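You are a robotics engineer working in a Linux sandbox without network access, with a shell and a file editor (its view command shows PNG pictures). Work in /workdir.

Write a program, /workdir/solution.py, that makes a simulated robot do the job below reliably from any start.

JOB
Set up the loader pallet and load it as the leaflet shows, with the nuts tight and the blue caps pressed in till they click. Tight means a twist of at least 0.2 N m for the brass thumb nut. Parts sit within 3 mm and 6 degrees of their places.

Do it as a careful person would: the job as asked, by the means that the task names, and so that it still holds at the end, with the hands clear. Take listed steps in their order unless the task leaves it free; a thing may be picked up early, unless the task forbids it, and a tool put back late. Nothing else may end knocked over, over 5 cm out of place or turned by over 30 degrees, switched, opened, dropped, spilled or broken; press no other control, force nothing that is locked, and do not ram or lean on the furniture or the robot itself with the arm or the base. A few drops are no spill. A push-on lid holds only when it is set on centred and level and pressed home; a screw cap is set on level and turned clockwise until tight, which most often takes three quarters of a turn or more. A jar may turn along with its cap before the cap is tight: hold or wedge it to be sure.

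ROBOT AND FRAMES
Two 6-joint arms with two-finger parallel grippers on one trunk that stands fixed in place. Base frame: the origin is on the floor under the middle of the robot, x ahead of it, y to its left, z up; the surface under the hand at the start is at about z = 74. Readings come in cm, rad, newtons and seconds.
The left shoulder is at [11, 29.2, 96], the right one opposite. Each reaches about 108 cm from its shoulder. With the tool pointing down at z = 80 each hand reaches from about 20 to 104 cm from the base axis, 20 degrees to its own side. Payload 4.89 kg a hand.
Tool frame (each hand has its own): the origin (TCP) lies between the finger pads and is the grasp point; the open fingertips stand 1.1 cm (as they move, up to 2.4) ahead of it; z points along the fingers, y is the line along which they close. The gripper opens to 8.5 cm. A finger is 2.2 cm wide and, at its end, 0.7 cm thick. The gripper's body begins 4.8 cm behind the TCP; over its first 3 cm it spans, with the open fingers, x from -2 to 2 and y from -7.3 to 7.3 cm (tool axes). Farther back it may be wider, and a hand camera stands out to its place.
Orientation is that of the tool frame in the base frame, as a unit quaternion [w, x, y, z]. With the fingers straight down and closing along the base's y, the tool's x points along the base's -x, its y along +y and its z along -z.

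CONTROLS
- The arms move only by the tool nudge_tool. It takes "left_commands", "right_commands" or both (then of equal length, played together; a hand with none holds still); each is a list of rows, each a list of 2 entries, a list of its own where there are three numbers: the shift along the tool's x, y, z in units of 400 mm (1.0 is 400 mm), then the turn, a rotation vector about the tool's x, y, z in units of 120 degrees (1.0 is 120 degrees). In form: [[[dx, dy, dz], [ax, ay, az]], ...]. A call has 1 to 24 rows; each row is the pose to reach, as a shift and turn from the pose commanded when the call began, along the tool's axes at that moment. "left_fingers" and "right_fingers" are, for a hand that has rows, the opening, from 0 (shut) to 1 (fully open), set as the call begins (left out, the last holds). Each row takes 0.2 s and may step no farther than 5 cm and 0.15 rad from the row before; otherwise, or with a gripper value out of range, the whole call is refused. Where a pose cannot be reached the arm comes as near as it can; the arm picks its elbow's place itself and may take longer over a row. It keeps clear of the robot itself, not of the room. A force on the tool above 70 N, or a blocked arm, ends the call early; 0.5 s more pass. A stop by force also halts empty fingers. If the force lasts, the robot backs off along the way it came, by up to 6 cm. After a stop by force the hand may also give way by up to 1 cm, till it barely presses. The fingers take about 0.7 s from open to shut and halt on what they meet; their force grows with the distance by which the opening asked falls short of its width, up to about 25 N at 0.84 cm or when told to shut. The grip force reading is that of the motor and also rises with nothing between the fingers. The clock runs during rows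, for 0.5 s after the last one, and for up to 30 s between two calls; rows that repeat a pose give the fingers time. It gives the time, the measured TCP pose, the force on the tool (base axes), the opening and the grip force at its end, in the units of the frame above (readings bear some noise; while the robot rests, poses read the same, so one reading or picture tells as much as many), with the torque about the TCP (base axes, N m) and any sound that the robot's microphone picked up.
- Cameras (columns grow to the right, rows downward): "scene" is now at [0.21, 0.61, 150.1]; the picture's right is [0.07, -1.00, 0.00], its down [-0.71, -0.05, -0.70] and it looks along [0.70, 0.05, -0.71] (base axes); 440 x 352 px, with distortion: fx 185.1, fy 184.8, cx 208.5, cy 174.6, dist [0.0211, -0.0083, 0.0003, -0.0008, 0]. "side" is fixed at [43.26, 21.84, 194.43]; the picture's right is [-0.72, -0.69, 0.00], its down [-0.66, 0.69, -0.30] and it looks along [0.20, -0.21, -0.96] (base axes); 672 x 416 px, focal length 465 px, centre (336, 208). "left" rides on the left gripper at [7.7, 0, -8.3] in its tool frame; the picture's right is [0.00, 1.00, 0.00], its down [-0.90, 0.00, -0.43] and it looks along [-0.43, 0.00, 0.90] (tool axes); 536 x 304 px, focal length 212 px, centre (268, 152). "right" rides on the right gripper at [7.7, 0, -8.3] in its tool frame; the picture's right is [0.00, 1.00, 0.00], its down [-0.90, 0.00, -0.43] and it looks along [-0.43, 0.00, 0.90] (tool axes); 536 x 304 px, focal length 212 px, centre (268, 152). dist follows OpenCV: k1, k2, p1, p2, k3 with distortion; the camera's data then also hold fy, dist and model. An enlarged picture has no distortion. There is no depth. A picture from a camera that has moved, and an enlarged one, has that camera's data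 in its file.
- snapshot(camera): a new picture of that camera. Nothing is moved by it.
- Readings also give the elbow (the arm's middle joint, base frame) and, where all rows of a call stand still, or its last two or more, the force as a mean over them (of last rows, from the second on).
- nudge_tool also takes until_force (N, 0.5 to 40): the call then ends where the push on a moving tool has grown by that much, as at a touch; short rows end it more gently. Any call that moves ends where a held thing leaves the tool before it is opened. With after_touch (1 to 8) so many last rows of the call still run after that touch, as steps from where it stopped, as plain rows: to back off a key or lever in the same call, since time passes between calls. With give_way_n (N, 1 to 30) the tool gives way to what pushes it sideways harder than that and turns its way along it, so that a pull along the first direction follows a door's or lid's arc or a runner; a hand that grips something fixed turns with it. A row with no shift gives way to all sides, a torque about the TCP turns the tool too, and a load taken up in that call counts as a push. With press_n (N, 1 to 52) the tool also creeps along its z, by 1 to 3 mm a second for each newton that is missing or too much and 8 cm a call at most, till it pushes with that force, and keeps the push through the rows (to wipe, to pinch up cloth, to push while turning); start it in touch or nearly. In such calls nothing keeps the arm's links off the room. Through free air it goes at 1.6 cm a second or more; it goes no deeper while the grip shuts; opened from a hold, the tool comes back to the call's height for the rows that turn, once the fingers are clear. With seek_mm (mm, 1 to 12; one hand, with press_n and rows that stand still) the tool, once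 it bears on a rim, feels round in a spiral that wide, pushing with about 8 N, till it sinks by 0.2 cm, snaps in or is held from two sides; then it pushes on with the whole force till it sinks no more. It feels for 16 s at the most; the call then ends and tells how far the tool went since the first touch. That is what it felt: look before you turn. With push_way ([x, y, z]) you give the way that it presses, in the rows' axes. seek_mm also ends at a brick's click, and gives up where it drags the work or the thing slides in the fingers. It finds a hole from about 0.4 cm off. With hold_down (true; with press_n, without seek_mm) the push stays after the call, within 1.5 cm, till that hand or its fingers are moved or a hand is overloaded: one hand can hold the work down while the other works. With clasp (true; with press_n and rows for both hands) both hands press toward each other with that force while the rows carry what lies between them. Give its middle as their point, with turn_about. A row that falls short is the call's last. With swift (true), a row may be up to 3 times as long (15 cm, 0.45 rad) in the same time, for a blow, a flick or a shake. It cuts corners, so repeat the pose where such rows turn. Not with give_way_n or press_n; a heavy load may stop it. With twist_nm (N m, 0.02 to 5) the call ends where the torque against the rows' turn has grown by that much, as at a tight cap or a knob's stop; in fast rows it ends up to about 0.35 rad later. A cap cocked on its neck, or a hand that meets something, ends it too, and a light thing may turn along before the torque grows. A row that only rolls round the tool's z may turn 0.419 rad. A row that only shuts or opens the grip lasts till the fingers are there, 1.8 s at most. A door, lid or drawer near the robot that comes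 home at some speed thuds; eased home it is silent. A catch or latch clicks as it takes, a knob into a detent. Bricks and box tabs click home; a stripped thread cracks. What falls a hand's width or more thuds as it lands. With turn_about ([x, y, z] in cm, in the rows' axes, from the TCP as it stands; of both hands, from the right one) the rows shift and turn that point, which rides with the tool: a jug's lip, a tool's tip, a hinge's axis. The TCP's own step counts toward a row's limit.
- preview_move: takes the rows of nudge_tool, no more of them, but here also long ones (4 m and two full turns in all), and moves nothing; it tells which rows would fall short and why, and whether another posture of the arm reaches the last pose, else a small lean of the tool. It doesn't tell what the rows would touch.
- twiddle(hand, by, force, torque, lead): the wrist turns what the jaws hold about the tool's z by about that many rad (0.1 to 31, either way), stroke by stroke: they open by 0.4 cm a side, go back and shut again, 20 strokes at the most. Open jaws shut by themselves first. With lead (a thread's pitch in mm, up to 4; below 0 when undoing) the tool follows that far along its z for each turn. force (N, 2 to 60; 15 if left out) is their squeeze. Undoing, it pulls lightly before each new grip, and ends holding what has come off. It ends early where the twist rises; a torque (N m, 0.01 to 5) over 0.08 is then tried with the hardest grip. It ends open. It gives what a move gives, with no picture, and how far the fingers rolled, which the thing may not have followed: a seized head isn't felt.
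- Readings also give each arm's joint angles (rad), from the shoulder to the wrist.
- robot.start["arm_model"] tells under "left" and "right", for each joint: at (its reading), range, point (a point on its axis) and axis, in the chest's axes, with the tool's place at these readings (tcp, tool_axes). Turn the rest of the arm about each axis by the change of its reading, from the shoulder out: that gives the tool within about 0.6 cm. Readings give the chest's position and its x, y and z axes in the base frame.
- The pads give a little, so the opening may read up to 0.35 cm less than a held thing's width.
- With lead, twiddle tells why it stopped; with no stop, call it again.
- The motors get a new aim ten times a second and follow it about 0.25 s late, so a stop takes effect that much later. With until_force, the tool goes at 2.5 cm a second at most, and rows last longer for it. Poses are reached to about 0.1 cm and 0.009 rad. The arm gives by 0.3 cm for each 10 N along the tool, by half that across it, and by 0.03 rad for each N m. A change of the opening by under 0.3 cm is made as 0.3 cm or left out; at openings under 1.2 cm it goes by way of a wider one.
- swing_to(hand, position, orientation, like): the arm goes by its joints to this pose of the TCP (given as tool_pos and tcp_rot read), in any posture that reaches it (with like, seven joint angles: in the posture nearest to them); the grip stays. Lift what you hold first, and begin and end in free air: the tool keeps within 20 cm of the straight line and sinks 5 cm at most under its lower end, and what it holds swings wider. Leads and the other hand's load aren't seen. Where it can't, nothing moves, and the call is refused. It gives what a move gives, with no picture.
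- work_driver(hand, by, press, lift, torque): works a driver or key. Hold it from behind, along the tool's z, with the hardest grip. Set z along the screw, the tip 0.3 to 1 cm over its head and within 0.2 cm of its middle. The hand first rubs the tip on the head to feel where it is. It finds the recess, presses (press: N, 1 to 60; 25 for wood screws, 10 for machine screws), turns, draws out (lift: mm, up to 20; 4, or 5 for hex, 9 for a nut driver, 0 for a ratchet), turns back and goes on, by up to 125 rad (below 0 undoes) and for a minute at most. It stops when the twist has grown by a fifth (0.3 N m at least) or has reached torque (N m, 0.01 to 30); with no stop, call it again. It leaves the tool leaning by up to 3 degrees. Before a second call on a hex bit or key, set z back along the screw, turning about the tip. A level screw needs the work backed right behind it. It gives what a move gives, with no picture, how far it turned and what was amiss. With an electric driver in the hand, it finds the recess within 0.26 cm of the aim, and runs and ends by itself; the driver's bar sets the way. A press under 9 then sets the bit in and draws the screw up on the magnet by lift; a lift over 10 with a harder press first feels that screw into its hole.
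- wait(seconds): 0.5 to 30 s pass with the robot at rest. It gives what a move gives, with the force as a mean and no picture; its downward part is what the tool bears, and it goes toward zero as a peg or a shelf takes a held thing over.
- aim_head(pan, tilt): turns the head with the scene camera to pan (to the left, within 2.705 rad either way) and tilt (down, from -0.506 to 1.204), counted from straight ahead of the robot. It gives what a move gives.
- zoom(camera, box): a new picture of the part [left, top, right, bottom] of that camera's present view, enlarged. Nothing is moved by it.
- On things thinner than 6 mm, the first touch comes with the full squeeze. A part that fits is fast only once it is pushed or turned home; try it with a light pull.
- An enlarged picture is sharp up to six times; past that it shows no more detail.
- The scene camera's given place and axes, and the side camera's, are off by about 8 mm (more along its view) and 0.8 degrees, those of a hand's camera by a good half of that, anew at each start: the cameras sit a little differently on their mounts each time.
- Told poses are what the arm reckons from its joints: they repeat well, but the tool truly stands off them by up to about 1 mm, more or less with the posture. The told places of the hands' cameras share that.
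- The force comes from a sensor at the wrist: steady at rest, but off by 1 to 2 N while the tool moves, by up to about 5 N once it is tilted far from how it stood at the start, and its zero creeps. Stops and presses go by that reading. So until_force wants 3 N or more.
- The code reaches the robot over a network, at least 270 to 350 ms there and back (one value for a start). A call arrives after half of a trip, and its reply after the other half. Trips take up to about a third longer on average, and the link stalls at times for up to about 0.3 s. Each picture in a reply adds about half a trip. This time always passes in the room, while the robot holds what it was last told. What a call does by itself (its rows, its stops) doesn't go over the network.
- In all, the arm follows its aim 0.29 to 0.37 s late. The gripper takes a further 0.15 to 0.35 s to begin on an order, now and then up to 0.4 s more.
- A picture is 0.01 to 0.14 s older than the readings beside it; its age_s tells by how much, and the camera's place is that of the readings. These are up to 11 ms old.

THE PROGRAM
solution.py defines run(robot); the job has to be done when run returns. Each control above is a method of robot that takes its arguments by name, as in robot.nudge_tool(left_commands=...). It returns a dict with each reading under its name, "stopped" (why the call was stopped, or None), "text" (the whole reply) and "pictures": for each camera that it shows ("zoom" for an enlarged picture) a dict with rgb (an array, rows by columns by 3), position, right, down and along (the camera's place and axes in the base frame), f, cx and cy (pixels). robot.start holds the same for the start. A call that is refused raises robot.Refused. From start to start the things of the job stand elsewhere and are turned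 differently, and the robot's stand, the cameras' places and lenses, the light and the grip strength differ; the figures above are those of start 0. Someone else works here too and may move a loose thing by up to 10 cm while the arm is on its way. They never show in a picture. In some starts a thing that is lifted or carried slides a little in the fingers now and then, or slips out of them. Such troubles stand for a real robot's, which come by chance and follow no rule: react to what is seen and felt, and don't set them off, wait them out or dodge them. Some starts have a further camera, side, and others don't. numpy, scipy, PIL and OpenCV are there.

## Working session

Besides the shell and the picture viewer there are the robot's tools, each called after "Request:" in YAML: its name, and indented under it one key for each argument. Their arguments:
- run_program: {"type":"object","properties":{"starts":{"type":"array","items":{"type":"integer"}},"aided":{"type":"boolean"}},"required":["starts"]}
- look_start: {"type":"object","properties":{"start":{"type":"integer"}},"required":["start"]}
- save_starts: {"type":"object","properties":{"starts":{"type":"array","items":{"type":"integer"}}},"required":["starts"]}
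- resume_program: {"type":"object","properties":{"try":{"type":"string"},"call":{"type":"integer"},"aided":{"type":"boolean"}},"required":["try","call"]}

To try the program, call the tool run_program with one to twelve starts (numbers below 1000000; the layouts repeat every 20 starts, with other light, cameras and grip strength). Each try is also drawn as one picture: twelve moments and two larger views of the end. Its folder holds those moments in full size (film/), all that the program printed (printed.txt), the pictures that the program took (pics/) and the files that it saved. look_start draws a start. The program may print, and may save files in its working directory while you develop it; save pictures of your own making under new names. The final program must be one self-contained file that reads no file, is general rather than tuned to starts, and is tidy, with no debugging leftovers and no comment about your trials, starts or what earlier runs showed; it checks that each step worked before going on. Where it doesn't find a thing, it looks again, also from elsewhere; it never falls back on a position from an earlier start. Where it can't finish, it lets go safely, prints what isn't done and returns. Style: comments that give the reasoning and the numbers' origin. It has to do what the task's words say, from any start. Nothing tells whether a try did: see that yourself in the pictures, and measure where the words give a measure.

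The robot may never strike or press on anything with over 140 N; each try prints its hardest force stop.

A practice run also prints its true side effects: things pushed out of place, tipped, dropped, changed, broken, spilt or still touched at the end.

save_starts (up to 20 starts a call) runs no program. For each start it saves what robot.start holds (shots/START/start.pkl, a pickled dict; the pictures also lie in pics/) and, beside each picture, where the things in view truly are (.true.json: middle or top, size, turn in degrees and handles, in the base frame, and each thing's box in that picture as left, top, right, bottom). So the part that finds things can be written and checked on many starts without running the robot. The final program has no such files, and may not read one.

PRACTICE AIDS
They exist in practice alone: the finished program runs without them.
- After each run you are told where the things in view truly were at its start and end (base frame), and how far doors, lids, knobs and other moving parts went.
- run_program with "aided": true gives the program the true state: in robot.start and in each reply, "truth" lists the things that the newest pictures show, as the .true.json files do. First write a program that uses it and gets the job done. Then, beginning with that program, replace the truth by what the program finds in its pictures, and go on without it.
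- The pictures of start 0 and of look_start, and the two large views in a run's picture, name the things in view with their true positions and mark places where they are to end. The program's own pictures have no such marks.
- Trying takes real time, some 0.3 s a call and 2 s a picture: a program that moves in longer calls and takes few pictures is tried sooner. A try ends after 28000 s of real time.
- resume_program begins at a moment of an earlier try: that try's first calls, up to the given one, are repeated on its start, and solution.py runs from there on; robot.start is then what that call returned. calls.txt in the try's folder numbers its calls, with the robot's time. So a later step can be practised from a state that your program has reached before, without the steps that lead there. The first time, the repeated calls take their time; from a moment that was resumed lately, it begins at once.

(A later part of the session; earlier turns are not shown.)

```bash
cd /workdir; cat src/f_planning.py src/g_rig.py
```

```text
# ---------------------------------------------------------------- planning

# The width between the pads, and how low the fingertips go over the part's underside.
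GRIPS = {'spacer': (2.0, 0.3), 'nut': (2.7, 0.45), 'cap': (1.4, 1.55), 'hub': (3.2, 4.5), 'blank': (3.3, 4.6),
         'marker': (0.4, 3.4), 'plate': (1.2, 0.85)}
# A fallen part is taken across its widest band: that one's width, and from where to where it runs on the part.
BANDS = {'spacer': (2.0, 0.1, 1.4), 'nut': (2.7, 0.55, 1.5), 'cap': (2.95, 1.12, 1.4), 'hub': (6.6, 2.6, 3.3),
         'blank': (6.7, 2.65, 3.5), 'marker': (2.4, 0.7, 2.3)}
# A leaning tool reaches farther and gets by the leaflet; upright is best.
TILTS = np.radians([0, 11, -11, 22, -22, 34, -34, 45, -45])
STEEPEST_AT_SITE = {'nut': 0.15, 'cap': 0.4, 'plate': 0.4}
MOST_LEAN = 0.97      # beyond this the gripper's housing comes too near the table
FIRST_STROKE = 3.2    # the turn that a nut gets on its stud before it is let go
LEAST_GAP = 0.2


class Site:
    """A place on the pallet.  The part slides in by depth; the mark is what to aim by."""

    def __init__(self, kind, pose, depth, mark):
        self.kind, self.pose, self.depth, self.mark = kind, pose, depth, mark
        self.thing, self.fault = None, None

    def seats(self, pose):
        """Whether a part at this pose sits here.  The limits allow for the camera's errors."""
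        ends = np.outer([-1, 1], (STUD_X, 0, 0)) if self.kind == 'plate' else [(0, 0, 0)]
        errors = invert(self.pose) @ pose @ symmetries(self.kind)
        turns = angle_between(errors, np.eye(4)) if self.kind == 'marker' else tilt_of(errors)
        return np.any((length(apply(errors, ends) - ends).max(1) < 0.45) & (turns < 0.1))


def lay_out(pallet):
    """All sites, in the leaflet's order."""
    def at(x, y, z=0.0):
        return pallet @ frame((x, y, z))

    top = SPACER_HIGH + PLATE_THICK
    rows = {y: Thing('plate', at(0, y, SPACER_HIGH)) for y in (ROW_Y, -ROW_Y)}
    return ([Site('spacer', at(x, y), STUD_HIGH, Thing('stud', at(x, y))) for x, y in STUDS]
            + [Site('plate', row.pose, STUD_HIGH - SPACER_HIGH, Thing('spaced pallet', pallet)) for row in rows.values()]
            + [Site('nut', at(x, y, top), STUD_HIGH - top, Thing('stud tip', at(x, y))) for x, y in STUDS]
            + [Site('hub', at(x, ROW_Y), top, rows[ROW_Y]) for x in POCKETS_X]
            + [Site('cap', at(x, ROW_Y, HUB_HIGH - CAP_PLUG), CAP_PLUG, Thing('hub', at(x, ROW_Y))) for x in POCKETS_X]
            + [Site('blank', at(x, -ROW_Y), top, rows[-ROW_Y]) for x in POCKETS_X]
            + [Site('marker', at(RING_X, 0), RING_HIGH, Thing('socket', at(RING_X, 0)))])


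def symmetries(kind):
    return spin(np.arange(0, 2 * np.pi - 0.01, np.pi if kind in ('plate', 'marker') else np.pi / 12))


def ideal_hold(kind, tilt):
    """An upright part's pose in the tool frame.  The pads' lowest corner keeps its height at any tilt."""
    width, floor = GRIPS[kind]
    tip = (0.7 * np.sin(tilt), 0, floor + PAD_HALF * abs(np.sin(tilt)))
    tool = frame(tip) @ lean(tilt) @ frame((0, 0, -fingertip(width)))
    if kind == 'plate':
        # By a post, closing toward the plate's middle: its weight can't twist it in the pads then.
        tool = frame((*POST, 0)) @ spin(np.arctan2(POST[1], POST[0]) + np.pi / 2) @ tool
    return invert(tool)


def lean_of(tools):
    return np.pi - tilt_of(tools)


def keeps_above(tools, width, level):
    """Whether the fingertips stay 0.15 cm above a level, and the gripper's body 1.03 cm."""
    boxes = hand_boxes(width)
    fingers, body = (apply(tools, corners_of(part))[..., 2].min(-1) - level for part in (boxes[:6], boxes[6:]))
    return (fingers > 0.15) & (body > 1.03) & (lean_of(tools) < MOST_LEAN)


def releases(kind, hold, width, present, margin=0.0):
    """The attitudes in which a held part can be let go on the level 0, the most upright first.

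    A part falls upright from well inside the tilt at which it would tip over (0.4 rad for the
    marker, 0.6 for a hub, 0.8 for a nut).  Else it is laid on its side, or as it is at present.
    """
    shape, across = SHAPES[kind], invert(hold)[:3, 1]
    tilts = [0.17, 0.35, 0.5][:{'marker': 1, 'spacer': 3, 'nut': 3}.get(kind, 2)] + [1.15, 1.57, 1.83]
    turns = [0] + [sign * tilt for tilt in tilts for sign in (1, -1) if kind != 'plate']
    for pose in [*frame(turn=np.outer(turns, across)), present]:
        pose = frame(-spot(pose, shape.middle)) @ pose
        pose = raised(pose, shape.low[2] - apply(pose, shape.skin)[:, 2].min())
        if keeps_above(pose @ invert(hold), width, margin):
            yield pose


def band_holds(thing):
    """The holds for a fallen part as (effort, hold, width), the best first.

    The fingers close level and lean toward the part's top; leaning the other way then stands it up.
    A ring that has rolled against something may have to be taken by its faces instead.
    """
    shape, axis, points = thing.shape, thing.pose[:3, 2], thing.points
    rolls = thing.kind in ('spacer', 'nut') and abs(axis[2]) < 0.25
    tips = lattice(span(0.9, 0.3), [0], np.arange(0, 1.3, 0.2))    # where the fingertips may be from the band's middle
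    holds = []
    for quarter, tilt in itertools.product(range(0, 4, 1 if rolls else 2), span(MOST_LEAN, 0.12)):
        width, *ends = (shape.high[2], shape.middle[2], shape.middle[2]) if quarter % 2 else BANDS[thing.kind]
        band = apply(thing.pose, np.outer(np.linspace(*ends, 5), UP))
        aim = frame(band[2]) @ spin(np.arctan2(axis[1], axis[0]) + quarter * np.pi / 2) @ lean(tilt)
        # The bite is how far inside the pads' border the band lies, on average.
        x, _, z = np.moveaxis(tips[:, None] - apply(invert(aim), band), -1, 0)
        bites = np.clip(np.minimum(PAD_HALF - np.abs(x), z), 0, 0.7).mean(1)
        tools, found = aim @ frame(tips - fingertip(width) * UP), []
        bites *= keeps_above(tools, width, points[:, 2].min() + 0.05)
        for index in np.argsort(-bites, kind='stable')[:min(np.sum(bites > 0.15), 12)]:
            hold = invert(tools[index]) @ thing.pose
            if box_distance(apply(hold, shape.skin), hand_boxes(width + 0.3)).min() > 0.05:
                # The true hold comes out a millimetre off, and has to do for the release too.
                end = next(releases(thing.kind, hold, width, thing.pose, 0.15), thing.pose)
                leans = tilt ** 2 + lean_of(end @ invert(hold)) ** 2
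                found.append((tilt_of(end) + 2 * (tilt_of(end) > 0.6) + 0.6 * leans + 0.15 / bites[index], hold, width))
        holds += sorted(found, key=lambda each: each[0])[:1]
    return sorted(holds, key=lambda each: each[0])


class Stance:
    """How a hand takes a part or puts it down: the part's pose as it is held, and the fingers' opening."""

    def __init__(self, cost=np.inf, arm=None, hold=None, width=None, target=None, pose=None, opening=None):
        self.cost, self.arm, self.hold, self.width = cost, arm, hold, width
        self.target, self.pose, self.opening = target, pose, opening

    def __bool__(self):
        return bool(np.isfinite(self.cost))

    @property
    def tool(self):
        return self.pose @ invert(self.hold)


def cheapest(stances):
    return min(stances, key=lambda stance: stance.cost, default=Stance())


class Planner:
    def __init__(self, bench, arms):
        self.bench, self.arms = bench, arms
        self.failed = []    # tool poses at which something went wrong

    def hemmed_in(self, target, without):
        """Whether loose things are in the way of a part that goes straight down to a site, or up from the table."""
        shape = SHAPES[target.kind]
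        if isinstance(target, Site):
            skin, start = shape.skin, 0
            if target.kind == 'plate':    # its pockets and the gap beneath it have to be clear as well
                skin, start = np.vstack([skin, lattice(span(11.5, 0.5), span(3.5, 0.5), [0])]), -SPACER_HIGH
        else:
            # The part is shrunk, since a neighbour that only touches it doesn't hold it down.
            skin, start = shape.middle + (shape.skin - shape.middle) * (1 - 1.1 / (shape.high - shape.low)), 0.9
        others = [other.points for other in self.bench.loose() if other not in without]
        column = np.vstack([apply(target.pose, skin) + height * UP for height in np.arange(start, 7, 0.6)])
        return bool(others) and cKDTree(np.vstack(others)).query(column, distance_upper_bound=0.32)[0].min() < 1

    def stance(self, arm, hold, width, target, without=()):
        """The best way for a hand with this hold to be at a thing or a site."""
        kind, at_site, without = target.kind, isinstance(target, Site), [target, *without]
        depth, fitted = target.depth if at_site else 0, at_site or target.screwed
        poses = target.pose @ symmetries(kind)
        tools = poses @ invert(hold)
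        usable = arm.reaches(tools) & arm.reaches(raised(tools, depth + 1 if at_site else 2))
        usable &= lean_of(tools) < (STEEPEST_AT_SITE.get(kind, 0.9) if fitted else 1.1)
        usable &= (np.abs(tools[:, 2, 1]) < 0.15) | (kind == 'plate')    # the fingers close level
        if not usable.any() or self.hemmed_in(target, without):
            return Stance()
        poses, tools = poses[usable], tools[usable]
        spare, rolls, _, _ = arm.posture(tools)
        points = self.bench.obstacles(without)
        points = points[length(points[:, :2] - target.pose[:2, 3]) < 45]
        closed = np.minimum(*(arm.clearance(raised(tools, h), width, points) for h in (0, 3)))
        # The camera should see the place, the wrist shouldn't turn for nothing, and a second try should differ.
        top = spot(target.pose, SHAPES[kind].middle) + (SHAPES[kind].middle[2] + depth) * UP
        costs = 0.6 * obstruction(points, top, (raised(tools, 7) @ CAMERA_MOUNT)[:, :3, 3])
        costs += 0.03 * np.abs(rolls - arm.posture(arm.aim)[1])
        costs += 0.1 * np.maximum(1 - spare, 0) + 0.01 * max(0, -arm.side * target.pose[1, 3])
        for tool in self.failed:
            costs += 0.4 * (length(tools[:, :3, 3] - tool[:3, 3]) < 3) * (angle_between(tools, tool) < 0.4)
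        stances = []
        for play in (0.9, 0.5):
            opening = width + 2 * play
            gaps = np.minimum(closed, arm.clearance(tools, opening, points))
            if fitted and kind == 'nut':
                # The hand spins all the way round there, clockwise, which lowers the last joint's angle.
                gaps = np.where(rolls > FIRST_STROKE - ROLL_LIMIT + 0.1, gaps.min(), -1)
            total = np.where(gaps > LEAST_GAP, costs + 2 * np.maximum(0.9 - gaps, 0) + (0.9 - play), np.inf)
            stances.append(Stance(total.min(), arm, hold, width, target, poses[total.argmin()], opening))
        return cheapest(stances)

    def likewise(self, stance, target, without=()):
        """The same hand with the same hold at another target."""
        return self.stance(stance.arm, stance.hold, stance.width, target, without)

    def loaded(self, arm, target):
        """A hand with what it holds at a target."""
        return self.stance(arm, arm.hold, arm.opening, target)

    def stances(self, targets, tilt, without=()):
        """For a tilt, all the ways in which a hand can be at one of the upright targets, best first."""
        found = [self.stance(arm, ideal_hold(target.kind, tilt), GRIPS[target.kind][0], target, without)
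                 for target, arm in itertools.product(targets, self.arms) if not is_fallen(target)]
        return sorted(filter(None, found), key=lambda stance: stance.cost)

    def righting(self, thing, holds, without=()):
        """The best way to take a fallen part by one of the holds."""
        best = Stance()
        for (effort, hold, width), arm in itertools.product(holds, self.arms):
            if effort > best.cost:
                break
            take = self.stance(arm, hold, width, thing, without)
            take.cost += effort
            best = cheapest([best, take])
        return best

    def first(self, targets, without=()):
        """A way to be at one of the targets, with the least tilt."""
        for tilt in TILTS:
            for stance in self.stances(targets, tilt, without):
                return stance
        return cheapest(self.righting(thing, band_holds(thing), without) for thing in targets if is_fallen(thing))

    def direct(self, things, sites):
        """The best way to take one of the things so that the same hand can bring it to one of the sites."""
        best, best_cost = Stance(), np.inf
        for tilt in TILTS:
            leaning = 2 * abs(tilt)
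            if best_cost < leaning + 0.2 or abs(tilt) > STEEPEST_AT_SITE.get(sites[0].kind, 1):
                break
            for take in self.stances(things, tilt):
                if take.cost + leaning < best_cost:
                    cost = take.cost + leaning + min(self.likewise(take, site, [take.target]).cost for site in sites)
                    if cost < best_cost:
                        best, best_cost = take, cost
        return best

    def free_spots(self, thing, attitude, near):
        """Yields the thing as it would lie in that attitude on free spots, the roomy and near ones first.

        Small parts want bare table.  A plate may also lie on the pallet or a rest, as at the start.
        """
        bench, ground, kind = self.bench, self.bench.ground, thing.kind
        on_pallet = bench.over_pallet(ground.points, 1.6)
        surface = ndimage.median_filter(bench.surface, 3)
        taken = (surface != BARE) | on_pallet
        heights = np.select([bench.over_pallet(ground.points), surface == WOOD], [PALLET_THICK, REST_HIGH], 0)
        if kind == 'plate':
            taken &= ~on_pallet & ~ndimage.binary_dilation(surface == WOOD, iterations=4)
        # The thing's old place counts as taken, as something may lie beneath it.
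        fittings = bench.pallet.points[bench.pallet.points[:, 2] > bench.pallet.pose[2, 3] + 0.3]
        taken[ground.cells(np.vstack([fittings] + [t.points for t in [thing, *bench.things, *bench.furniture]]))] = True
        room = ndimage.distance_transform_edt(np.pad(~taken, 1))[1:-1, 1:-1] * ground.step

        places = at_height(ground.points[::3, ::3][room[::3, ::3] > 3], TABLE_Z)
        tilted = tilt_of(attitude) > 0.05
        yaws = np.arange(18 if tilted or kind in ('plate', 'marker') else 1) * (1 + tilted) * np.pi / 18
        poses = (frame(places)[:, None] @ spin(yaws)).reshape(-1, 4, 4)
        hull = cv2.convexHull(apply(attitude, thing.shape.skin)[:, :2].astype(np.float32))
        outline = along_loop(cv2.approxPolyDP(hull, 0.2, True)[:, 0], 1.5)[0]
        cells = ground.cells(apply(poses, at_height(outline, 0)))
        gaps = room[cells].min(1)
        merits = np.minimum(gaps, 5) - 0.04 * length(poses[:, :2, 3] - near[:2]) - 2 * heights[cells].std(1)
        order = np.argsort(-merits)[gaps[np.argsort(-merits)] > 1.0]
        # The best ones lie close together, so the rest are thinned out to get round the table.
< truncated lines 268-274 >
...tes if site.kind == thing.kind])
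        # A part that sits too deep in the fingers can't touch the table, and has to fall the last bit.
        ways = (raised(pose, fall) for fall in (0, 0.6, 1.2, 1.8)
                for pose in releases(thing.kind, arm.hold, arm.opening, arm.load.pose, -fall))
        for attitude in ways:
            holds = band_holds(Thing(thing.kind, attitude)) if tilt_of(attitude) > 0.6 else []
            fallback = Stance()
            for place in self.free_spots(thing, attitude, (put.pose if put else thing.pose)[:3, 3]):
                stance = self.loaded(arm, place)
                if stance.cost < 1.5:
                    fallback = fallback or stance
                    if holds:
                        can_go_on = self.righting(place, holds[:8]).cost < holds[0][0] + 1
                    else:
                        upright = frame((*place.pose[:2, 3], place.points[:, 2].min() - place.shape.low[2]), yaw_of(place.pose) * UP)
                        can_go_on = not put or self.likewise(put, Thing(thing.kind, upright)).cost < 1.5
                    if can_go_on:
                        return stance
            if fallback:
                return fallback
        return self.loaded(arm, thing)    # back to where it came from

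    def culprit(self, targets, spared=()):
        """A way to take a loose thing that is in the way of one of the targets, or of such a thing."""
        for target in targets:
            tree = cKDTree(Thing(target.kind, target.pose).points)
            others = [other for other in self.bench.loose() if other not in (target, *spared)]
            others = sorted(others, key=lambda other: tree.query(other.points)[0].min())[:7]
            if not self.first([target], others):
                continue
            for other in others[::-1]:    # the farthest first: which ones may stay?
                if self.first([target], [rest for rest in others if rest is not other]):
                    others.remove(other)
            take = self.first(others) or self.culprit(others, [target, *spared])
            if take:
                return take
        return Stance()
# ----------------------------------------------- getting about and looking

class Rig:
    """Both arms over the bench.  One works at a time, while the other waits at its side."""

    def __init__(self, robot):
        self.robot = robot
        self.arms = [Arm(robot, 'left'), Arm(robot, 'right')]
        self.bench = None

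    def parking(self, arm):
        return frame((42, 56 * arm.side, 108)) @ DOWN

    def is_parked(self, arm):
        return length(arm.aim[:3, 3] - self.parking(arm)[:3, 3]) < 1

    def park(self, arm):
        if not self.is_parked(arm):
            self.travel(arm, self.parking(arm))

    def aloft(self, arm, poses, opening, extra=0.0):
        """The poses, raised till the hand and its load clear all parts."""
        points = np.vstack([corners_of(hand_boxes(opening))] + ([apply(arm.hold, arm.held.shape.skin)] if arm.held else []))
        lowest = apply(poses, points)[..., 2].min(-1)
        return arm.drawn_in(raised(poses, np.maximum(0, self.bench.ceiling() + extra - lowest)))

    def travel(self, arm, goal, opening=None):
        """Up, across and down to a pose; round the front of the leaflet and the bin if need be."""
        for other in self.arms:
            if other is not arm and length(goal[:3, 3] - self.parking(arm)[:3, 3]) > 1:
                self.park(other)
        width, furniture = max(arm.opening, opening or 0), self.bench.furniture_points

        def gaps(poses):
            gap = arm.clearance(poses, width, furniture, 1.5)
            if arm.held:
                box = [(arm.held.shape.low, arm.held.shape.high)]
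                gap = np.minimum(gap, box_clearance(poses @ arm.hold, box, furniture, 1.5))
            return gap

        ends = [self.aloft(arm, pose, width) for pose in (arm.aim, goal)]
        wanted = min(2.0, gaps(np.array(ends)).min() - 0.1)
        front = -self.bench.pallet.pose[:3, 1]
        detours = lattice([0, 8, 18], [0, 8, 18], [0, 8, 20])
        best, best_gap = None, -np.inf
        for out, back, extra in sorted(detours, key=lambda d: d[0] + d[1] + 2 * d[2]):
            vias = [self.aloft(arm, frame(away * front) @ end, width, extra) for away, end in zip((out, back), ends)]
            across = np.concatenate([straight(ends[0], vias[0])[:None if out + extra else 0], arm.sweep(*vias),
                                     straight(vias[1], ends[1])[:None if back + extra else 0]])
            across = self.aloft(arm, across, width)
            gap = gaps(across).min() if np.all(np.abs(arm.posture(across)[1]) < ROLL_LIMIT + 0.1) else -9
            if gap > best_gap:
                best, best_gap = across, gap
            if gap >= wanted:
                break
        if best_gap < min(wanted, 0.3):
            raise Trouble(f'no free way for the {arm.name} arm')
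        # The arm lags 0.3 s, so each corner is held for a row lest it be cut.
        rise = [*straight(arm.aim, ends[0], 3.5), ends[0]] if ends[0][2, 3] > arm.aim[2, 3] + 0.2 else []
        fall = [ends[1], *straight(ends[1], goal, 3.0)] if ends[1][2, 3] > goal[2, 3] + 0.2 else []
        if not arm.follow(np.array([*rise, *best, *fall]), opening):
            arm.glide(goal)

    def viewpoint(self, arm, target, distance, roll=None, slant=0.0, obstacles=None):
        """A pose from which the arm's camera sees the target, if given past the obstacles; or None.

        The target lies 0.24 rad above the line of sight, amid the part of the
        picture that the fingers leave free.
        """
        yaws, tilts = lattice(span(np.pi, np.pi / 12)[1:], np.radians([-22, -11, 0, 11, 22, 34])).T
        poses = spin(yaws) @ lean(tilts)
        sight = (poses @ CAMERA_MOUNT)[:, :3, :3] @ unit(np.array([0, -0.24, 1]))
        poses[:, :3, 3] = target - distance * sight - spot(poses, CAMERA_MOUNT[:3, 3])
        # Where the fingers would be among the parts, the camera stands farther back.
        back = np.maximum(self.bench.ceiling() + 2.5 - poses[:, 2, 3], 0) / np.maximum(-sight[:, 2], 0.1)
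        poses[:, :3, 3] -= back[:, None] * sight
        poses = poses[arm.reaches(poses) & (back < 8)]
        if len(poses):
            poses = poses[arm.clearance(poses, FULL_OPENING, self.bench.furniture_points, 2.0) > 2.4]
        if not len(poses):
            return None
        spare, rolls, _, _ = arm.posture(poses)
        eyes = (poses @ CAMERA_MOUNT)[:, :3, 3]
        turning = 0.1 * np.abs(rolls - arm.posture(arm.aim)[1]) if roll is None else np.abs(rolls - roll)
        costs = np.abs(np.arccos(unit(eyes - target)[:, 2]) - slant) + turning
        costs += 0.1 * np.maximum(2 - spare, 0) + 0.05 * length(eyes - target)
        if obstacles is not None:
            costs += obstruction(obstacles, target, eyes)
        return poses[costs.argmin()]

    def face(self, target, distance, arms=None, **viewing):
        """Brings a hand's camera over the target; gives that arm, or None.

        The arm that is at work comes first unless the target is well on the other's side.
        """
        for arm in arms or sorted(self.arms, key=lambda arm: 20 * self.is_parked(arm) - arm.side * target[1]):
            pose = self.viewpoint(arm, target, distance, **viewing)
            if pose is not None:
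                self.travel(arm, pose, FULL_OPENING)
                return arm
        return None

    def find_bench(self):
        """Clears the head camera's view, and finds the pallet and the furniture in it."""
        for arm in self.arms:
            # The hands start above everything on the table.
            high = raised(arm.aim, max(0, 108 - arm.aim[2, 3]))
            arm.follow(np.concatenate([straight(arm.aim, high), arm.sweep(high, self.parking(arm))]), FULL_OPENING)
        width, height = self.robot.start['pictures']['scene']['rgb'].shape[1::-1]
        for pan, tilt, zoom in ((0, 0.76, 1.6), (0.2, 0.85, 1.3), (-0.2, 0.7, 1.3)):
            self.robot.aim_head(pan=pan, tilt=tilt)
            box = np.outer([1 - 1 / zoom, 1 + 1 / zoom], [width / 2, height / 2]).ravel().astype(int).tolist()
            view = View(self.robot.zoom(camera='scene', box=box)['pictures']['zoom'])
            pallet = find_pallet(view)
            if pallet is not None:
                self.bench = Bench(pallet, find_furniture(view, pallet))
                return
        raise Trouble('the pallet is not to be seen')

    def calibration_views(self, arm, shift):
        """Views from all round the pallet's end.  Each arm takes the far one, which it can circle more freely."""
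        end = self.bench.at(-arm.side * STUD_X + 1, 0, 2)
        views = []
        for roll, slant in ((0, 0.5), (1.2, 0.0), (2.6, 0.4), (-1.0, 0.2), (-2.4, 0.0)):
            if self.face(end, 23 + 8 * shift, [arm], roll=roll + shift, slant=slant):
                views += [arm.view(end, 2)] + ([arm.view()] if abs(roll) > 2 or not roll else [])
        middle = self.bench.at(arm.side * 3, 0, 2)
        if self.face(middle, 26 + 8 * shift, [arm]):
            views += [arm.view(middle, 1.3)]
        return views

    def calibrate(self, arm):
        """Calibrates a hand's camera; gives the pallet's pose and the views."""
        for shift in (0, 0.5, -0.3):
            views = self.calibration_views(arm, shift)
            pallet, score = calibrate(arm, views, self.bench.pallet.pose)
            if score > 0.58:    # a right fit gives 0.66 or more
                return pallet, views
        raise Trouble(f'the {arm.name} camera does not show the pallet clearly')

    def look(self, target, distance, arms=None, **viewing):
        """Surveys the table round a point in a wide picture, and in an enlarged one for the small parts."""
        arm, surveys = self.face(target, distance, arms, **viewing), []
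        for zoom in (1, 2) if arm else ():
            surveys.append(Survey(arm.view(target, zoom), self.bench))
            surveys[-1].update()
        return surveys

    def close_look(self, kind, point, reach, ignored):
        """What two views from either side make of a part within reach of the point, and how well it agrees."""
        views, reach = [], max(reach, 1.7, 0.7 * SHAPES[kind].size)
        box = point + (SHAPES[kind].size + reach) * lattice(*[(-1, 1)] * 3) * [1, 1, 0.3]
        for roll in (-1.3, 1.3):
            arm = self.face(point, 19.3 + reach, roll=roll, slant=0.4, obstacles=self.bench.obstacles())
            if not arm:
                return None, 0.0
            views.append(arm.view(box, 4))
        pose, score = identify(views, kind, point, reach, ignored)
        thing = Thing(kind, bedded(kind, pose, self.bench.level(point)), quality=np.inf)
        sunk = np.max(self.bench.level(thing.points, -0.6) - thing.points[:, 2]) > 0.7
        return thing, 0.0 if sunk or thing.middle[2] > TABLE_Z + 16 else score

    def examine(self, kind, point, reach=0.0, ignored=()):
        """If a loose part of this kind lies near the point, it is entered as it lies; tells whether one does."""
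        thing, score = self.close_look(kind, point, reach, ignored)
        if abs(score - IDENTIFIED) < 0.13 and length(thing.middle - point) > 0.5 * thing.shape.size:
            thing, score = self.close_look(kind, thing.middle, 0, ignored)    # in doubt, once more and better aimed
        if score < IDENTIFIED:
            return False
        rivals = [other for other in self.bench.things if other.collides(thing)]
        if any(other.placed or other.kind != kind for other in rivals):
            return False
        self.bench.things[:] = [other for other in self.bench.things if other not in rivals] + [thing]
        return True

    def seek(self, kind, targets, fallen=True, **viewing):
        """Looks round one point after another for a part that is not known yet; also for a fallen one if told."""
        examined = []
        for target in targets:
            known = self.bench.loose(kind)
            surveys = self.look(target, 30, **viewing)
            new = [thing for thing in self.bench.loose(kind) if thing not in known]
            for thing in new if kind != 'plate' else ():    # from above, a part on its head looks much the same
                self.bench.things.remove(thing)
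                if not self.examine(kind, thing.middle):
                    self.bench.things.append(thing)
            if new or not self.bench.lacks(kind):
                return
            strays = [stray for survey in surveys if fallen for stray in survey.strays(kind)]
            for point, _ in sorted(strays, key=lambda stray: -stray[1])[:4]:
                if all(length(point - other) > 2 for other in examined):
                    if self.examine(kind, point):
                        return
                    examined.append(point)

    def comb_pallet(self, kind):
        """Metal on metal makes no patch of colour, so a hub or blank on the plates is sought by its edges alone."""
        for x, y in lattice([-12, 0, 12], [5, -5]):
            if self.bench.lacks(kind):
                self.examine(kind, self.bench.at(x, y, 5), 6.5, [thing for thing in self.bench.things if thing.kind in LARGE])

    def check_leaflet(self):
        """Finds the leaflet anew, from over both ends of its lower edge: a falling part may have shoved it."""
        leaflet, views = self.bench.furniture[0], []
        for x in (-12, 12):
            arm = self.face(spot(leaflet.pose, (x, -2, 0)), 40, slant=0.4)
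            views += [arm.view()] if arm else []
        leaflet.pose = locate(leaflet.kind, views, leaflet.pose, 5, 0.5, 0.2)

    def survey_spots(self, arm, shift=0.0):
        """Points that cover an arm's half of the table; an enlarged picture takes in 45 by 26 cm."""
        spots = np.array([(0, 12), (23, 12), (46, 12), (46, -12), (23, -12)]) + (shift, 0.5 * shift)
        return [self.bench.at(*(-arm.side * point), 0) for point in spots]

    def prepare(self):
        """Finds the bench, calibrates both hand cameras on the pallet and maps the parts."""
        self.find_bench()
        for arm in self.arms:
            pallet, views = self.calibrate(arm)
            if arm is self.arms[0]:
                # The head camera is a centimetre or two off, for the furniture as for the pallet.
                shift = frame(pallet[:3, 3] - self.bench.pallet.pose[:3, 3])
                wide = [view for view in views if view.focal < 1.1 * min(other.focal for other in views)]
                for thing in self.bench.furniture:
                    thing.pose = locate(thing.kind, wide, shift @ thing.pose, 3.5, 0.5, 0.1)
                self.bench = Bench(pallet, self.bench.furniture)
            for target in self.survey_spots(arm):
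                self.look(target, 36, [arm] + [other for other in self.arms if other is not arm])
```

```bash
cd /workdir; cat src/c_motion.py src/d_scene.py
```

```text
# -------------------------------------------------------------------- arms

ROLL_LIMIT = 2.9      # the last joint ends at 3.05
ROW_SHIFT, ROW_TURN, ROW_ROLL, ROWS = 4.4, 0.14, 0.4, 24   # just inside what nudge_tool takes
WOBBLE = 0.05         # how far the tool comes to rest from the commanded pose
ACROSS = 33.0         # how far a hand may work on the other's side, where that one waits
SHUT = 0.15           # an opening under this holds nothing: the thinnest grip is 0.4
ROOMY = 3.0           # more clearance than this counts for nothing


def box_clearance(poses, boxes, points, under):
    """For each pose, the gap between the boxes and those points that are not well under them."""
    gaps, inverses = np.full(len(poses), ROOMY), invert(poses)
    for box in boxes:
        corners = apply(poses, corners_of([box]))
        lowest = corners[..., 2].min(1) - under
        low, high = corners.min((0, 1)) - ROOMY, corners.max((0, 1)) + ROOMY
        low[2] = lowest.min()
        near = points[np.all((points > low) & (points < high), 1)]
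        if len(near):
            distances = box_distance(apply(inverses, near), [box])
            gaps = np.minimum(gaps, np.where(near[:, 2] > lowest[:, None], distances, ROOMY).min(1))
        gaps[lowest < TABLE_Z] = -1
    return gaps


def straight(start, goal, shift=ROW_SHIFT, turn=ROW_TURN):
    """Rows from one pose to another, without the first."""
    change = np.r_[goal[:3, 3] - start[:3, 3], turn_of(goal @ invert(start))]
    count = int(max(length(change[:3]) / shift, length(change[3:]) / turn)) + 1
    return varied(start, np.outer(np.arange(1, count + 1) / count, change))


class Arm:
    """One arm: its reach, its moves and its camera."""

    def __init__(self, robot, name):
        self.robot, self.name, self.side = robot, name, 1 if name == 'left' else -1
        self.mount = CAMERA_MOUNT
        self.held, self.hold = None, None   # the thing in the fingers and its pose in the tool frame
        self.heard = ''
        self.read(robot.start)
        self.aim, self.doubt = self.pose, WOBBLE

        model, chest = robot.start['arm_model'][name], np.array(robot.start['chest position'])
        points, axes, tcp = np.array(model['point']), np.array(model['axis']), np.array(model['tcp'])
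        self.shoulder = points[0] + chest
        self.upper, self.fore = (length(np.cross(points[a] - points[b], axes[1])) for a, b in ((3, 1), (4, 3)))
        self.offset = (points[5] - points[0]) @ axes[1]
        self.link, self.hand = np.abs(axes[5:] @ (tcp - points[5]))

    def read(self, reply):
        w, x, y, z = reply[self.name + '_tcp_rot']
        self.pose = frame(reply[self.name + '_tool_pos'], Rotation.from_quat([x, y, z, w]).as_rotvec())
        self.opening = min(reply[self.name + '_width'], FULL_OPENING)
        self.force = np.array(reply[self.name + '_force'])
        self.twist = reply[self.name + '_moment'][2]
        self.heard += str(reply.get('heard', ''))
        return reply

    @property
    def load(self):
        """The held thing where it is now."""
        return Thing(self.held.kind, self.pose @ self.hold)

    def release(self):
        """Counts the held thing as held no more, and gives it."""
        thing, thing.pose, self.held = self.held, self.load.pose, None
        return thing

    def posture(self, poses):
        """For tool poses: the reach to spare, the last joint's angle, the arm's heading and points on the wrist."""
        along = poses[..., :3, 2]
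        wrist = poses[..., :3, 3] - self.hand * along
        out = wrist - self.shoulder
        radius = np.maximum(length(out[..., :2]), abs(self.offset) + 1)
        heading = np.arctan2(out[..., 1], out[..., 0]) - np.arcsin(self.offset / radius)
        across = spin(heading)[..., :3, 1]
        link = unit(np.cross(along, across))
        knee = wrist - self.link * link
        forearm_end = knee - self.offset * across
        # 0.4 cm short of straight keeps the elbow bent by 0.2 rad.
        spare = self.upper + self.fore - 0.4 - length(forearm_end - self.shoulder)
        roll = np.arctan2((np.cross(link, poses[..., :3, 0]) * along).sum(-1), -(link * poses[..., :3, 0]).sum(-1))
        return spare, roll, heading, np.stack([wrist, knee, forearm_end], -2)

    def reaches(self, poses):
        spare, roll, _, _ = self.posture(poses)
        return (spare > 0) & (np.abs(roll) < ROLL_LIMIT) & (self.side * poses[..., 1, 3] > -ACROSS)

    def drawn_in(self, poses):
        """The poses, moved toward the shoulder where they lie out of reach."""
        poses = poses.copy()
        for _ in range(3):
            spare, _, heading, _ = self.posture(poses)
            poses[..., :3, 3] += np.minimum(spare - 0.05, 0)[..., None] * spin(heading)[..., :3, 0]
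        return poses

    def clearance(self, poses, opening, points, under=0.12):
        """For each pose, the gap between the points and the gripper or the wrist."""
        boxes = hand_boxes(opening)
        gaps = np.minimum(box_clearance(poses, boxes[:6], points, under),
                          box_clearance(poses, boxes[6:], points, max(under, 1.0)) - 0.3)   # the body is known roughly
        joints = self.posture(poses)[3]
        tall = points[points[:, 2] > joints[..., 2].min() - 10]
        if len(tall):
            gaps = np.minimum(gaps, cKDTree(tall).query(joints)[0].min(-1) - 7)   # the housings' radius
        return np.minimum(gaps, joints[..., 2].min(-1) - 7 - TABLE_Z - 2)    # low clutter isn't mapped

    def sweep(self, start, goal):
        """Rows between two poses that turn the way round which the last joint allows."""
        yaws, leans = [], []
        for pose in (start, goal):
            axis = np.cross(UP, -pose[:3, 2])
            leans.append(unit(axis) * np.arccos(np.clip(-pose[2, 2], -1, 1)))
            _, roll, heading, _ = self.posture(pose)
            yaws.append(heading + roll + wrap(yaw_of(frame(turn=-leans[-1]) @ pose @ DOWN) - heading - roll))
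        turn = np.hypot(yaws[1] - yaws[0], 1.2 * length(leans[1] - leans[0]))
        count = int(max(length(goal[:3, 3] - start[:3, 3]) / ROW_SHIFT, turn / ROW_TURN)) + 1
        position, yaw, tilt = (np.linspace(*ends, count + 1)[1:] for ends in ((start[:3, 3], goal[:3, 3]), yaws, leans))
        return frame(position, tilt) @ spin(yaw) @ DOWN

    def send(self, poses, opening=None, **options):
        """One call of nudge_tool.  Rows count from the commanded pose, so that is kept track of."""
        steps = invert(self.aim) @ np.array(poses)
        rows = np.stack([steps[:, :3, 3] / 40, turn_of(steps) / np.radians(120)], 1).tolist()
        if opening is not None:
            options[self.name + '_fingers'] = float(np.clip(opening / FULL_OPENING, 0, 1))
        reply = self.read(self.robot.nudge_tool(**{self.name + '_commands': rows}, **options))
        self.aim = poses[-1]
        if reply['stopped'] or 'press_n' in options:
            self.aim, self.doubt = self.pose, 2 * WOBBLE
        if self.held and self.opening < SHUT:
            raise Lost(self.release(), 'has left the fingers')
        return reply

    def follow(self, poses, opening=None):
        """Moves through free air along the poses; tells whether the tool got to the last one."""
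        rows = []
        for start, goal in zip([self.aim, *poses], poses):
            rows.extend(straight(start, goal, 4.8, 0.147))
        way = length(np.diff([row[:3, 3] for row in [self.aim, *rows]], axis=0)).sum()
        for part in np.array_split(rows, (len(rows) - 1) // ROWS + 1):
            reply = self.send(part, opening)
            if reply['stopped']:
                raise Trouble(f'the {self.name} arm was stopped: {reply["stopped"]}')
        # The commanded pose is not told.  Its estimate drifts with the way gone, as
        # orientations read to 0.002 rad only, and each reading pulls it back.
        error = np.r_[self.pose[:3, 3] - self.aim[:3, 3], turn_of(self.pose @ invert(self.aim))]
        arrived = length(error[:3]) < 0.4
        self.doubt = np.hypot(self.doubt, 0.001 * way + 0.01) if arrived else 1.0
        gain = self.doubt ** 2 / (self.doubt ** 2 + WOBBLE ** 2)
        self.aim, self.doubt = varied(self.aim, gain * error), self.doubt * np.sqrt(1 - gain)
        return arrived

    def glide(self, goal, opening=None, shift=ROW_SHIFT):
        for _ in range(3):
            if self.follow(straight(self.aim, goal, shift), opening):
                return
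        raise Trouble(f'the {self.name} arm does not get to its pose')

    def feel(self, goal, force, step):
        """Goes straight up or down to the goal, or to a touch; tells whether it touched.

        A stop comes 0.3 s late, so short rows make it gentle.
        """
        height = self.aim[2, 3] - goal[2, 3]
        count = int(np.clip(abs(height) / step + 1, 1, ROWS))
        rows = raised(goal, np.linspace(height, 0, count + 1)[1:])
        return bool(self.send(self.drawn_in(rows), until_force=force)['stopped'])

    def press(self, force, rows=5, **options):
        """Presses straight down, however the tool leans."""
        return self.send([self.aim] * rows, press_n=force, push_way=(-self.aim[2, :3]).tolist(), **options)

    def rise(self, height):
        self.follow(straight(self.aim, self.drawn_in(raised(self.aim, height)), 1.2))

    def grip(self, opening):
        """Sets the fingers; a row that stands still lasts till they are there."""
        return self.send([self.aim] * 2, opening)

    def view(self, points=None, zoom=1.0):
        """A picture from the hand's camera, enlarged by zoom or till the points just fit in."""
        picture = self.robot.start['pictures'][self.name]
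        size = np.array(picture['rgb'].shape[1::-1])
        if points is not None:
            inside = apply(invert(self.pose @ self.mount), np.reshape(points, (-1, 3)))
            pixels = size / 2 + picture['f'] * inside[:, :2] / np.maximum(inside[:, 2:], 1)
            zoom = min(zoom, *(size / (np.ptp(pixels, axis=0) + 30)))
        if zoom < 1.1:
            return View(self.robot.snapshot(camera=self.name)['pictures'][self.name], self)
        half = size / zoom / 2
        middle = np.clip((pixels.min(0) + pixels.max(0)) / 2, half, size - half)
        box = np.round(np.r_[middle - half, middle + half]).astype(int).tolist()
        return View(self.robot.zoom(camera=self.name, box=box)['pictures']['zoom'], self)
# ------------------------------------------------------------------- scene

WORK_AREA = (-63, 63, -29, 37)          # the table top within reach, in the pallet's frame
REST_HIGH = 1.4                         # the wooden rests that the plates come on
UNSEEN, BARE, WOOD, OTHER = range(4)    # what a spot of the table looks like


class Thing:
    def __init__(self, kind, pose, placed=False, quality=0.0):
        self.kind, self.shape, self.pose, self.placed = kind, SHAPES[kind], pose, placed
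        self.quality = quality    # of the view that gave the pose
        self.failures = 0         # tries to put it down since it was picked up
        self.shifted = False      # whether it has been set aside
        self.screwed = False      # whether it is on a thread

    @property
    def points(self):
        return apply(self.pose, self.shape.skin)

    @property
    def middle(self):
        return spot(self.pose, self.shape.middle)

    def mask(self, view, margin=0.0):
        """The part of the picture that the thing takes up, widened by margin (cm)."""
        margin *= view.detail(self.middle)
        if self.kind != 'plate':
            return view.mask([self.points], margin)
        loops = [view.project(apply(self.pose, at_height(loop, PLATE_THICK))) for loop in PLATE_BODY.loops[:4]]
        return view.painted(loops, margin)

    def collides(self, other):
        """Whether the two would have to share room."""
        if length(self.middle - other.middle) > self.shape.radius + other.shape.radius + 4:
            return False
        small, large = sorted((self, other), key=lambda thing: thing.shape.radius)
        if small.kind == large.kind:
            return length(small.middle - large.middle) < (2.5 if small.kind == 'plate' else 1.6 * small.shape.radius)
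        inside = apply(invert(large.pose), small.points)
        if large.kind == 'plate':
            return large.shape.contains(inside).mean() > 0.2
        between = (inside[:, 2] > large.shape.low[2] - 0.1) & (inside[:, 2] < large.shape.high[2] + 0.5)
        return np.mean(between & (length(inside[:, :2]) < large.shape.radius)) > 0.4


def is_fallen(thing):
    return thing.kind != 'plate' and tilt_of(thing.pose) > 0.45


def obstruction(points, target, eyes):
    """For each eye, how far its line of sight to the target falls short of 1.5 cm from the points."""
    lines = target + np.linspace(0.15, 1, 15)[:, None] * (eyes[:, None] - target)
    return np.maximum(1.5 - cKDTree(points).query(lines)[0].min(1), 0)


def tints(colours):
    """Warmth (red over blue) and greenness, as logarithms: the same at any exposure."""
    r, g, b = np.moveaxis(np.log(colours + 6.0), -1, 0)
    return np.stack([r - b, g - (r + b) / 2], -1)


def find_pallet(view):
    """The dark plate with the ring on its right, anywhere that both arms can work; or None."""
    ground, z = Ground((25, -60), (125, 60), 0.4), TABLE_Z + PALLET_THICK
    slab = SHAPES['pallet'].solids[0]
    field = ground.field(view, z, 0.5, np.ones(view.image.shape[:2], np.float32))
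    scores, yaws = ground.match_turning(field, slab.rim, slab.rim_directions, span(0.72, 0.04) - np.pi / 2)
    for cell in ground.peaks(scores, 0.45, 2):
        pose = frame((*ground.points[cell], z), yaws[cell] * UP)
        inner, outer = (np.median(sample(view.image, view.project(apply(pose, at_height(slab.rim * k, 0)))))
                        for k in (0.7, 1.25))
        if inner < 0.7 * outer:    # the leaflet has much the same outline, but is white
            return refine([view], SHAPES['pallet'], pose, [1, 1, FIXED, FIXED, FIXED, 0.05], 0.8)
    return None


def locate(kind, views, guess, half, step, turn):
    """The leaflet or the bin, by its silhouette, within half (cm) and turn (rad) of a guess."""
    def silhouette(view):
        if kind == 'leaflet':   # without its printed lines
            return view.repainted(ndimage.grey_closing(view.image.min(2), 7))
        tint = tints(view.image) - np.median(tints(view.image), (0, 1))
        return view.repainted(200.0 * ndimage.binary_closing(np.all(tint > (0.6, 0.1), -1), iterations=3))

    shape, poses = SHAPES[kind], shifts(guess, half, step, span(turn, step / 20))
    shares = [view.score(shape, guess)[1] for view in views]
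    views = [(silhouette(view), share) for view, share in zip(views, shares) if share > 0.1]
    if not views:
        return guess
    best = poses[sum(share * view.ratings(shape, poses, step) for view, share in views).argmax()]
    return refine([view for view, _ in views], shape, best, [1, 1, FIXED, FIXED, FIXED, 0.05], step)


def find_furniture(view, pallet):
    """The leaflet stands behind the pallet, and the yellow bin to the left of that."""
    return [Thing(kind, locate(kind, [view], pallet @ frame((x, y, -PALLET_THICK)), 20, 1.0, 0.25), True)
            for kind, x, y in (('leaflet', 0, 22), ('bin', -45, 28))]


def calibrate(arm, views, guess):
    """Finds how the arm's camera sits, and the pallet with it, from views all round the pallet.

    The camera's error turns with the hand while the pallet stays, which tells them apart.
    Gives the pallet's pose and how well the views agree with it.
    """
    shape = SHAPES['pallet']

    def ratings(view, poses):
        return view.ratings(SHAPES['outline'], poses, 0.3) + view.ratings(SHAPES['fittings'], poses, 0.3)

    def relatives(x):
        return [invert(view.tool @ varied(CAMERA_MOUNT, x[:6])) @ varied(pallet, x[6:]) for view in views]

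    # The view that shows most of the pallet fixes its yaw.
    arm.mount = CAMERA_MOUNT
    widest = max(views, key=lambda view: view.score(SHAPES['outline'], guess)[1])
    tried = np.concatenate([shifts(raised(guess, z), 4.2, 0.3, span(0.09, 0.015)) for z in (-0.8, 0, 0.8)])
    pallet = refine([widest], shape, tried[ratings(widest, tried).argmax()], [1, 1, 1, FIXED, FIXED, 0.03], 0.5)
    pallet[2, 3] = guess[2, 3]

    # The errors are wider than the edges are apart, so a coarse vote comes next: each view rates
    # the shifts of the pallet, and a shift of the camera is such a shift, turned with the hand.
    half, step = np.array([3.6, 3.6, 2.4]), np.array([0.3, 0.3, 0.4])
    axes = [span(*pair) for pair in zip(half, step)]
    choices = lattice(*[span(1.5, 0.25)] * 2, span(2, 0.4), *[span(2.1, 0.3)] * 2)
    votes = -0.05 * (choices[:, :3] ** 2).sum(1)
    for view in views:
        rated = ratings(view, frame(lattice(*axes)) @ pallet).reshape([len(axis) for axis in axes])
        apparent = at_height(choices[:, 3:], 0) - choices[:, :3] @ view.tool[:3, :3].T
        votes += ndimage.map_coordinates(rated, ((apparent + half) / step).T, order=1)
    x = np.insert(choices[votes.argmax()], [3, 3, 3, 5, 5, 5, 5], 0)
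    for reach in (0.6, 0.3, 0.3, 0.15):
        x = fit(views, shape, relatives, [0.6, 0.6, 0.8, 0.01, 0.01, 0.01, 3, 3, 0.1, FIXED, FIXED, 0.05], reach, x)
    arm.mount, pallet = varied(CAMERA_MOUNT, x[:6]), varied(pallet, x[6:])
    return pallet, np.mean([view.score(shape, pallet)[0] for view in views])


class Bench:
    """What is known to stand on the table."""

    def __init__(self, pallet, furniture):
        self.pallet, self.furniture, self.things = Thing('pallet', pallet, True), furniture, []
        corners = apply(pallet, at_height(rectangle(*WORK_AREA), 0))[:, :2]
        self.ground = Ground(corners.min(0), corners.max(0), 0.4)
        self.surface = np.full(self.ground.points.shape[:2], UNSEEN)

    @property
    def furniture_points(self):
        return np.vstack([thing.points for thing in self.furniture])

    def at(self, x, y, z):
        return spot(self.pallet.pose, (x, y, z))

    def over_pallet(self, points, margin=0.0):
        inside = (points[..., :2] - self.pallet.pose[:2, 3]) @ self.pallet.pose[:2, :2]
        return np.all((inside > self.pallet.shape.low[:2] - margin) & (inside < self.pallet.shape.high[:2] + margin), -1)

    def level(self, points, margin=0.0):
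        """The height that a part stands on at these places."""
        return TABLE_Z + PALLET_THICK * self.over_pallet(points, margin)

    def loose(self, kind=None):
        return [thing for thing in self.things if not thing.placed and kind in (None, thing.kind)]

    def lacks(self, kind):
        return sum(thing.kind == kind for thing in self.things) < COUNTS[kind]

    def stands_plainly(self, thing):
        """Whether a part stands upright on the table or the pallet."""
        return tilt_of(thing.pose) < 0.05 and abs(thing.pose[2, 3] - self.level(thing.middle)) < 0.3

    def obstacles(self, without=()):
        things = [thing for thing in [self.pallet, *self.furniture, *self.things] if thing not in without]
        wood = self.ground.at(TABLE_Z + REST_HIGH)[self.surface == WOOD]
        return np.vstack([wood] + [thing.points for thing in things])

    def ceiling(self):
        """A height that clears every part, also a hub or blank that has not been seen yet."""
        return max([TABLE_Z + 7.3] + [thing.points[:, 2].max() for thing in self.things]) + 1.7
```

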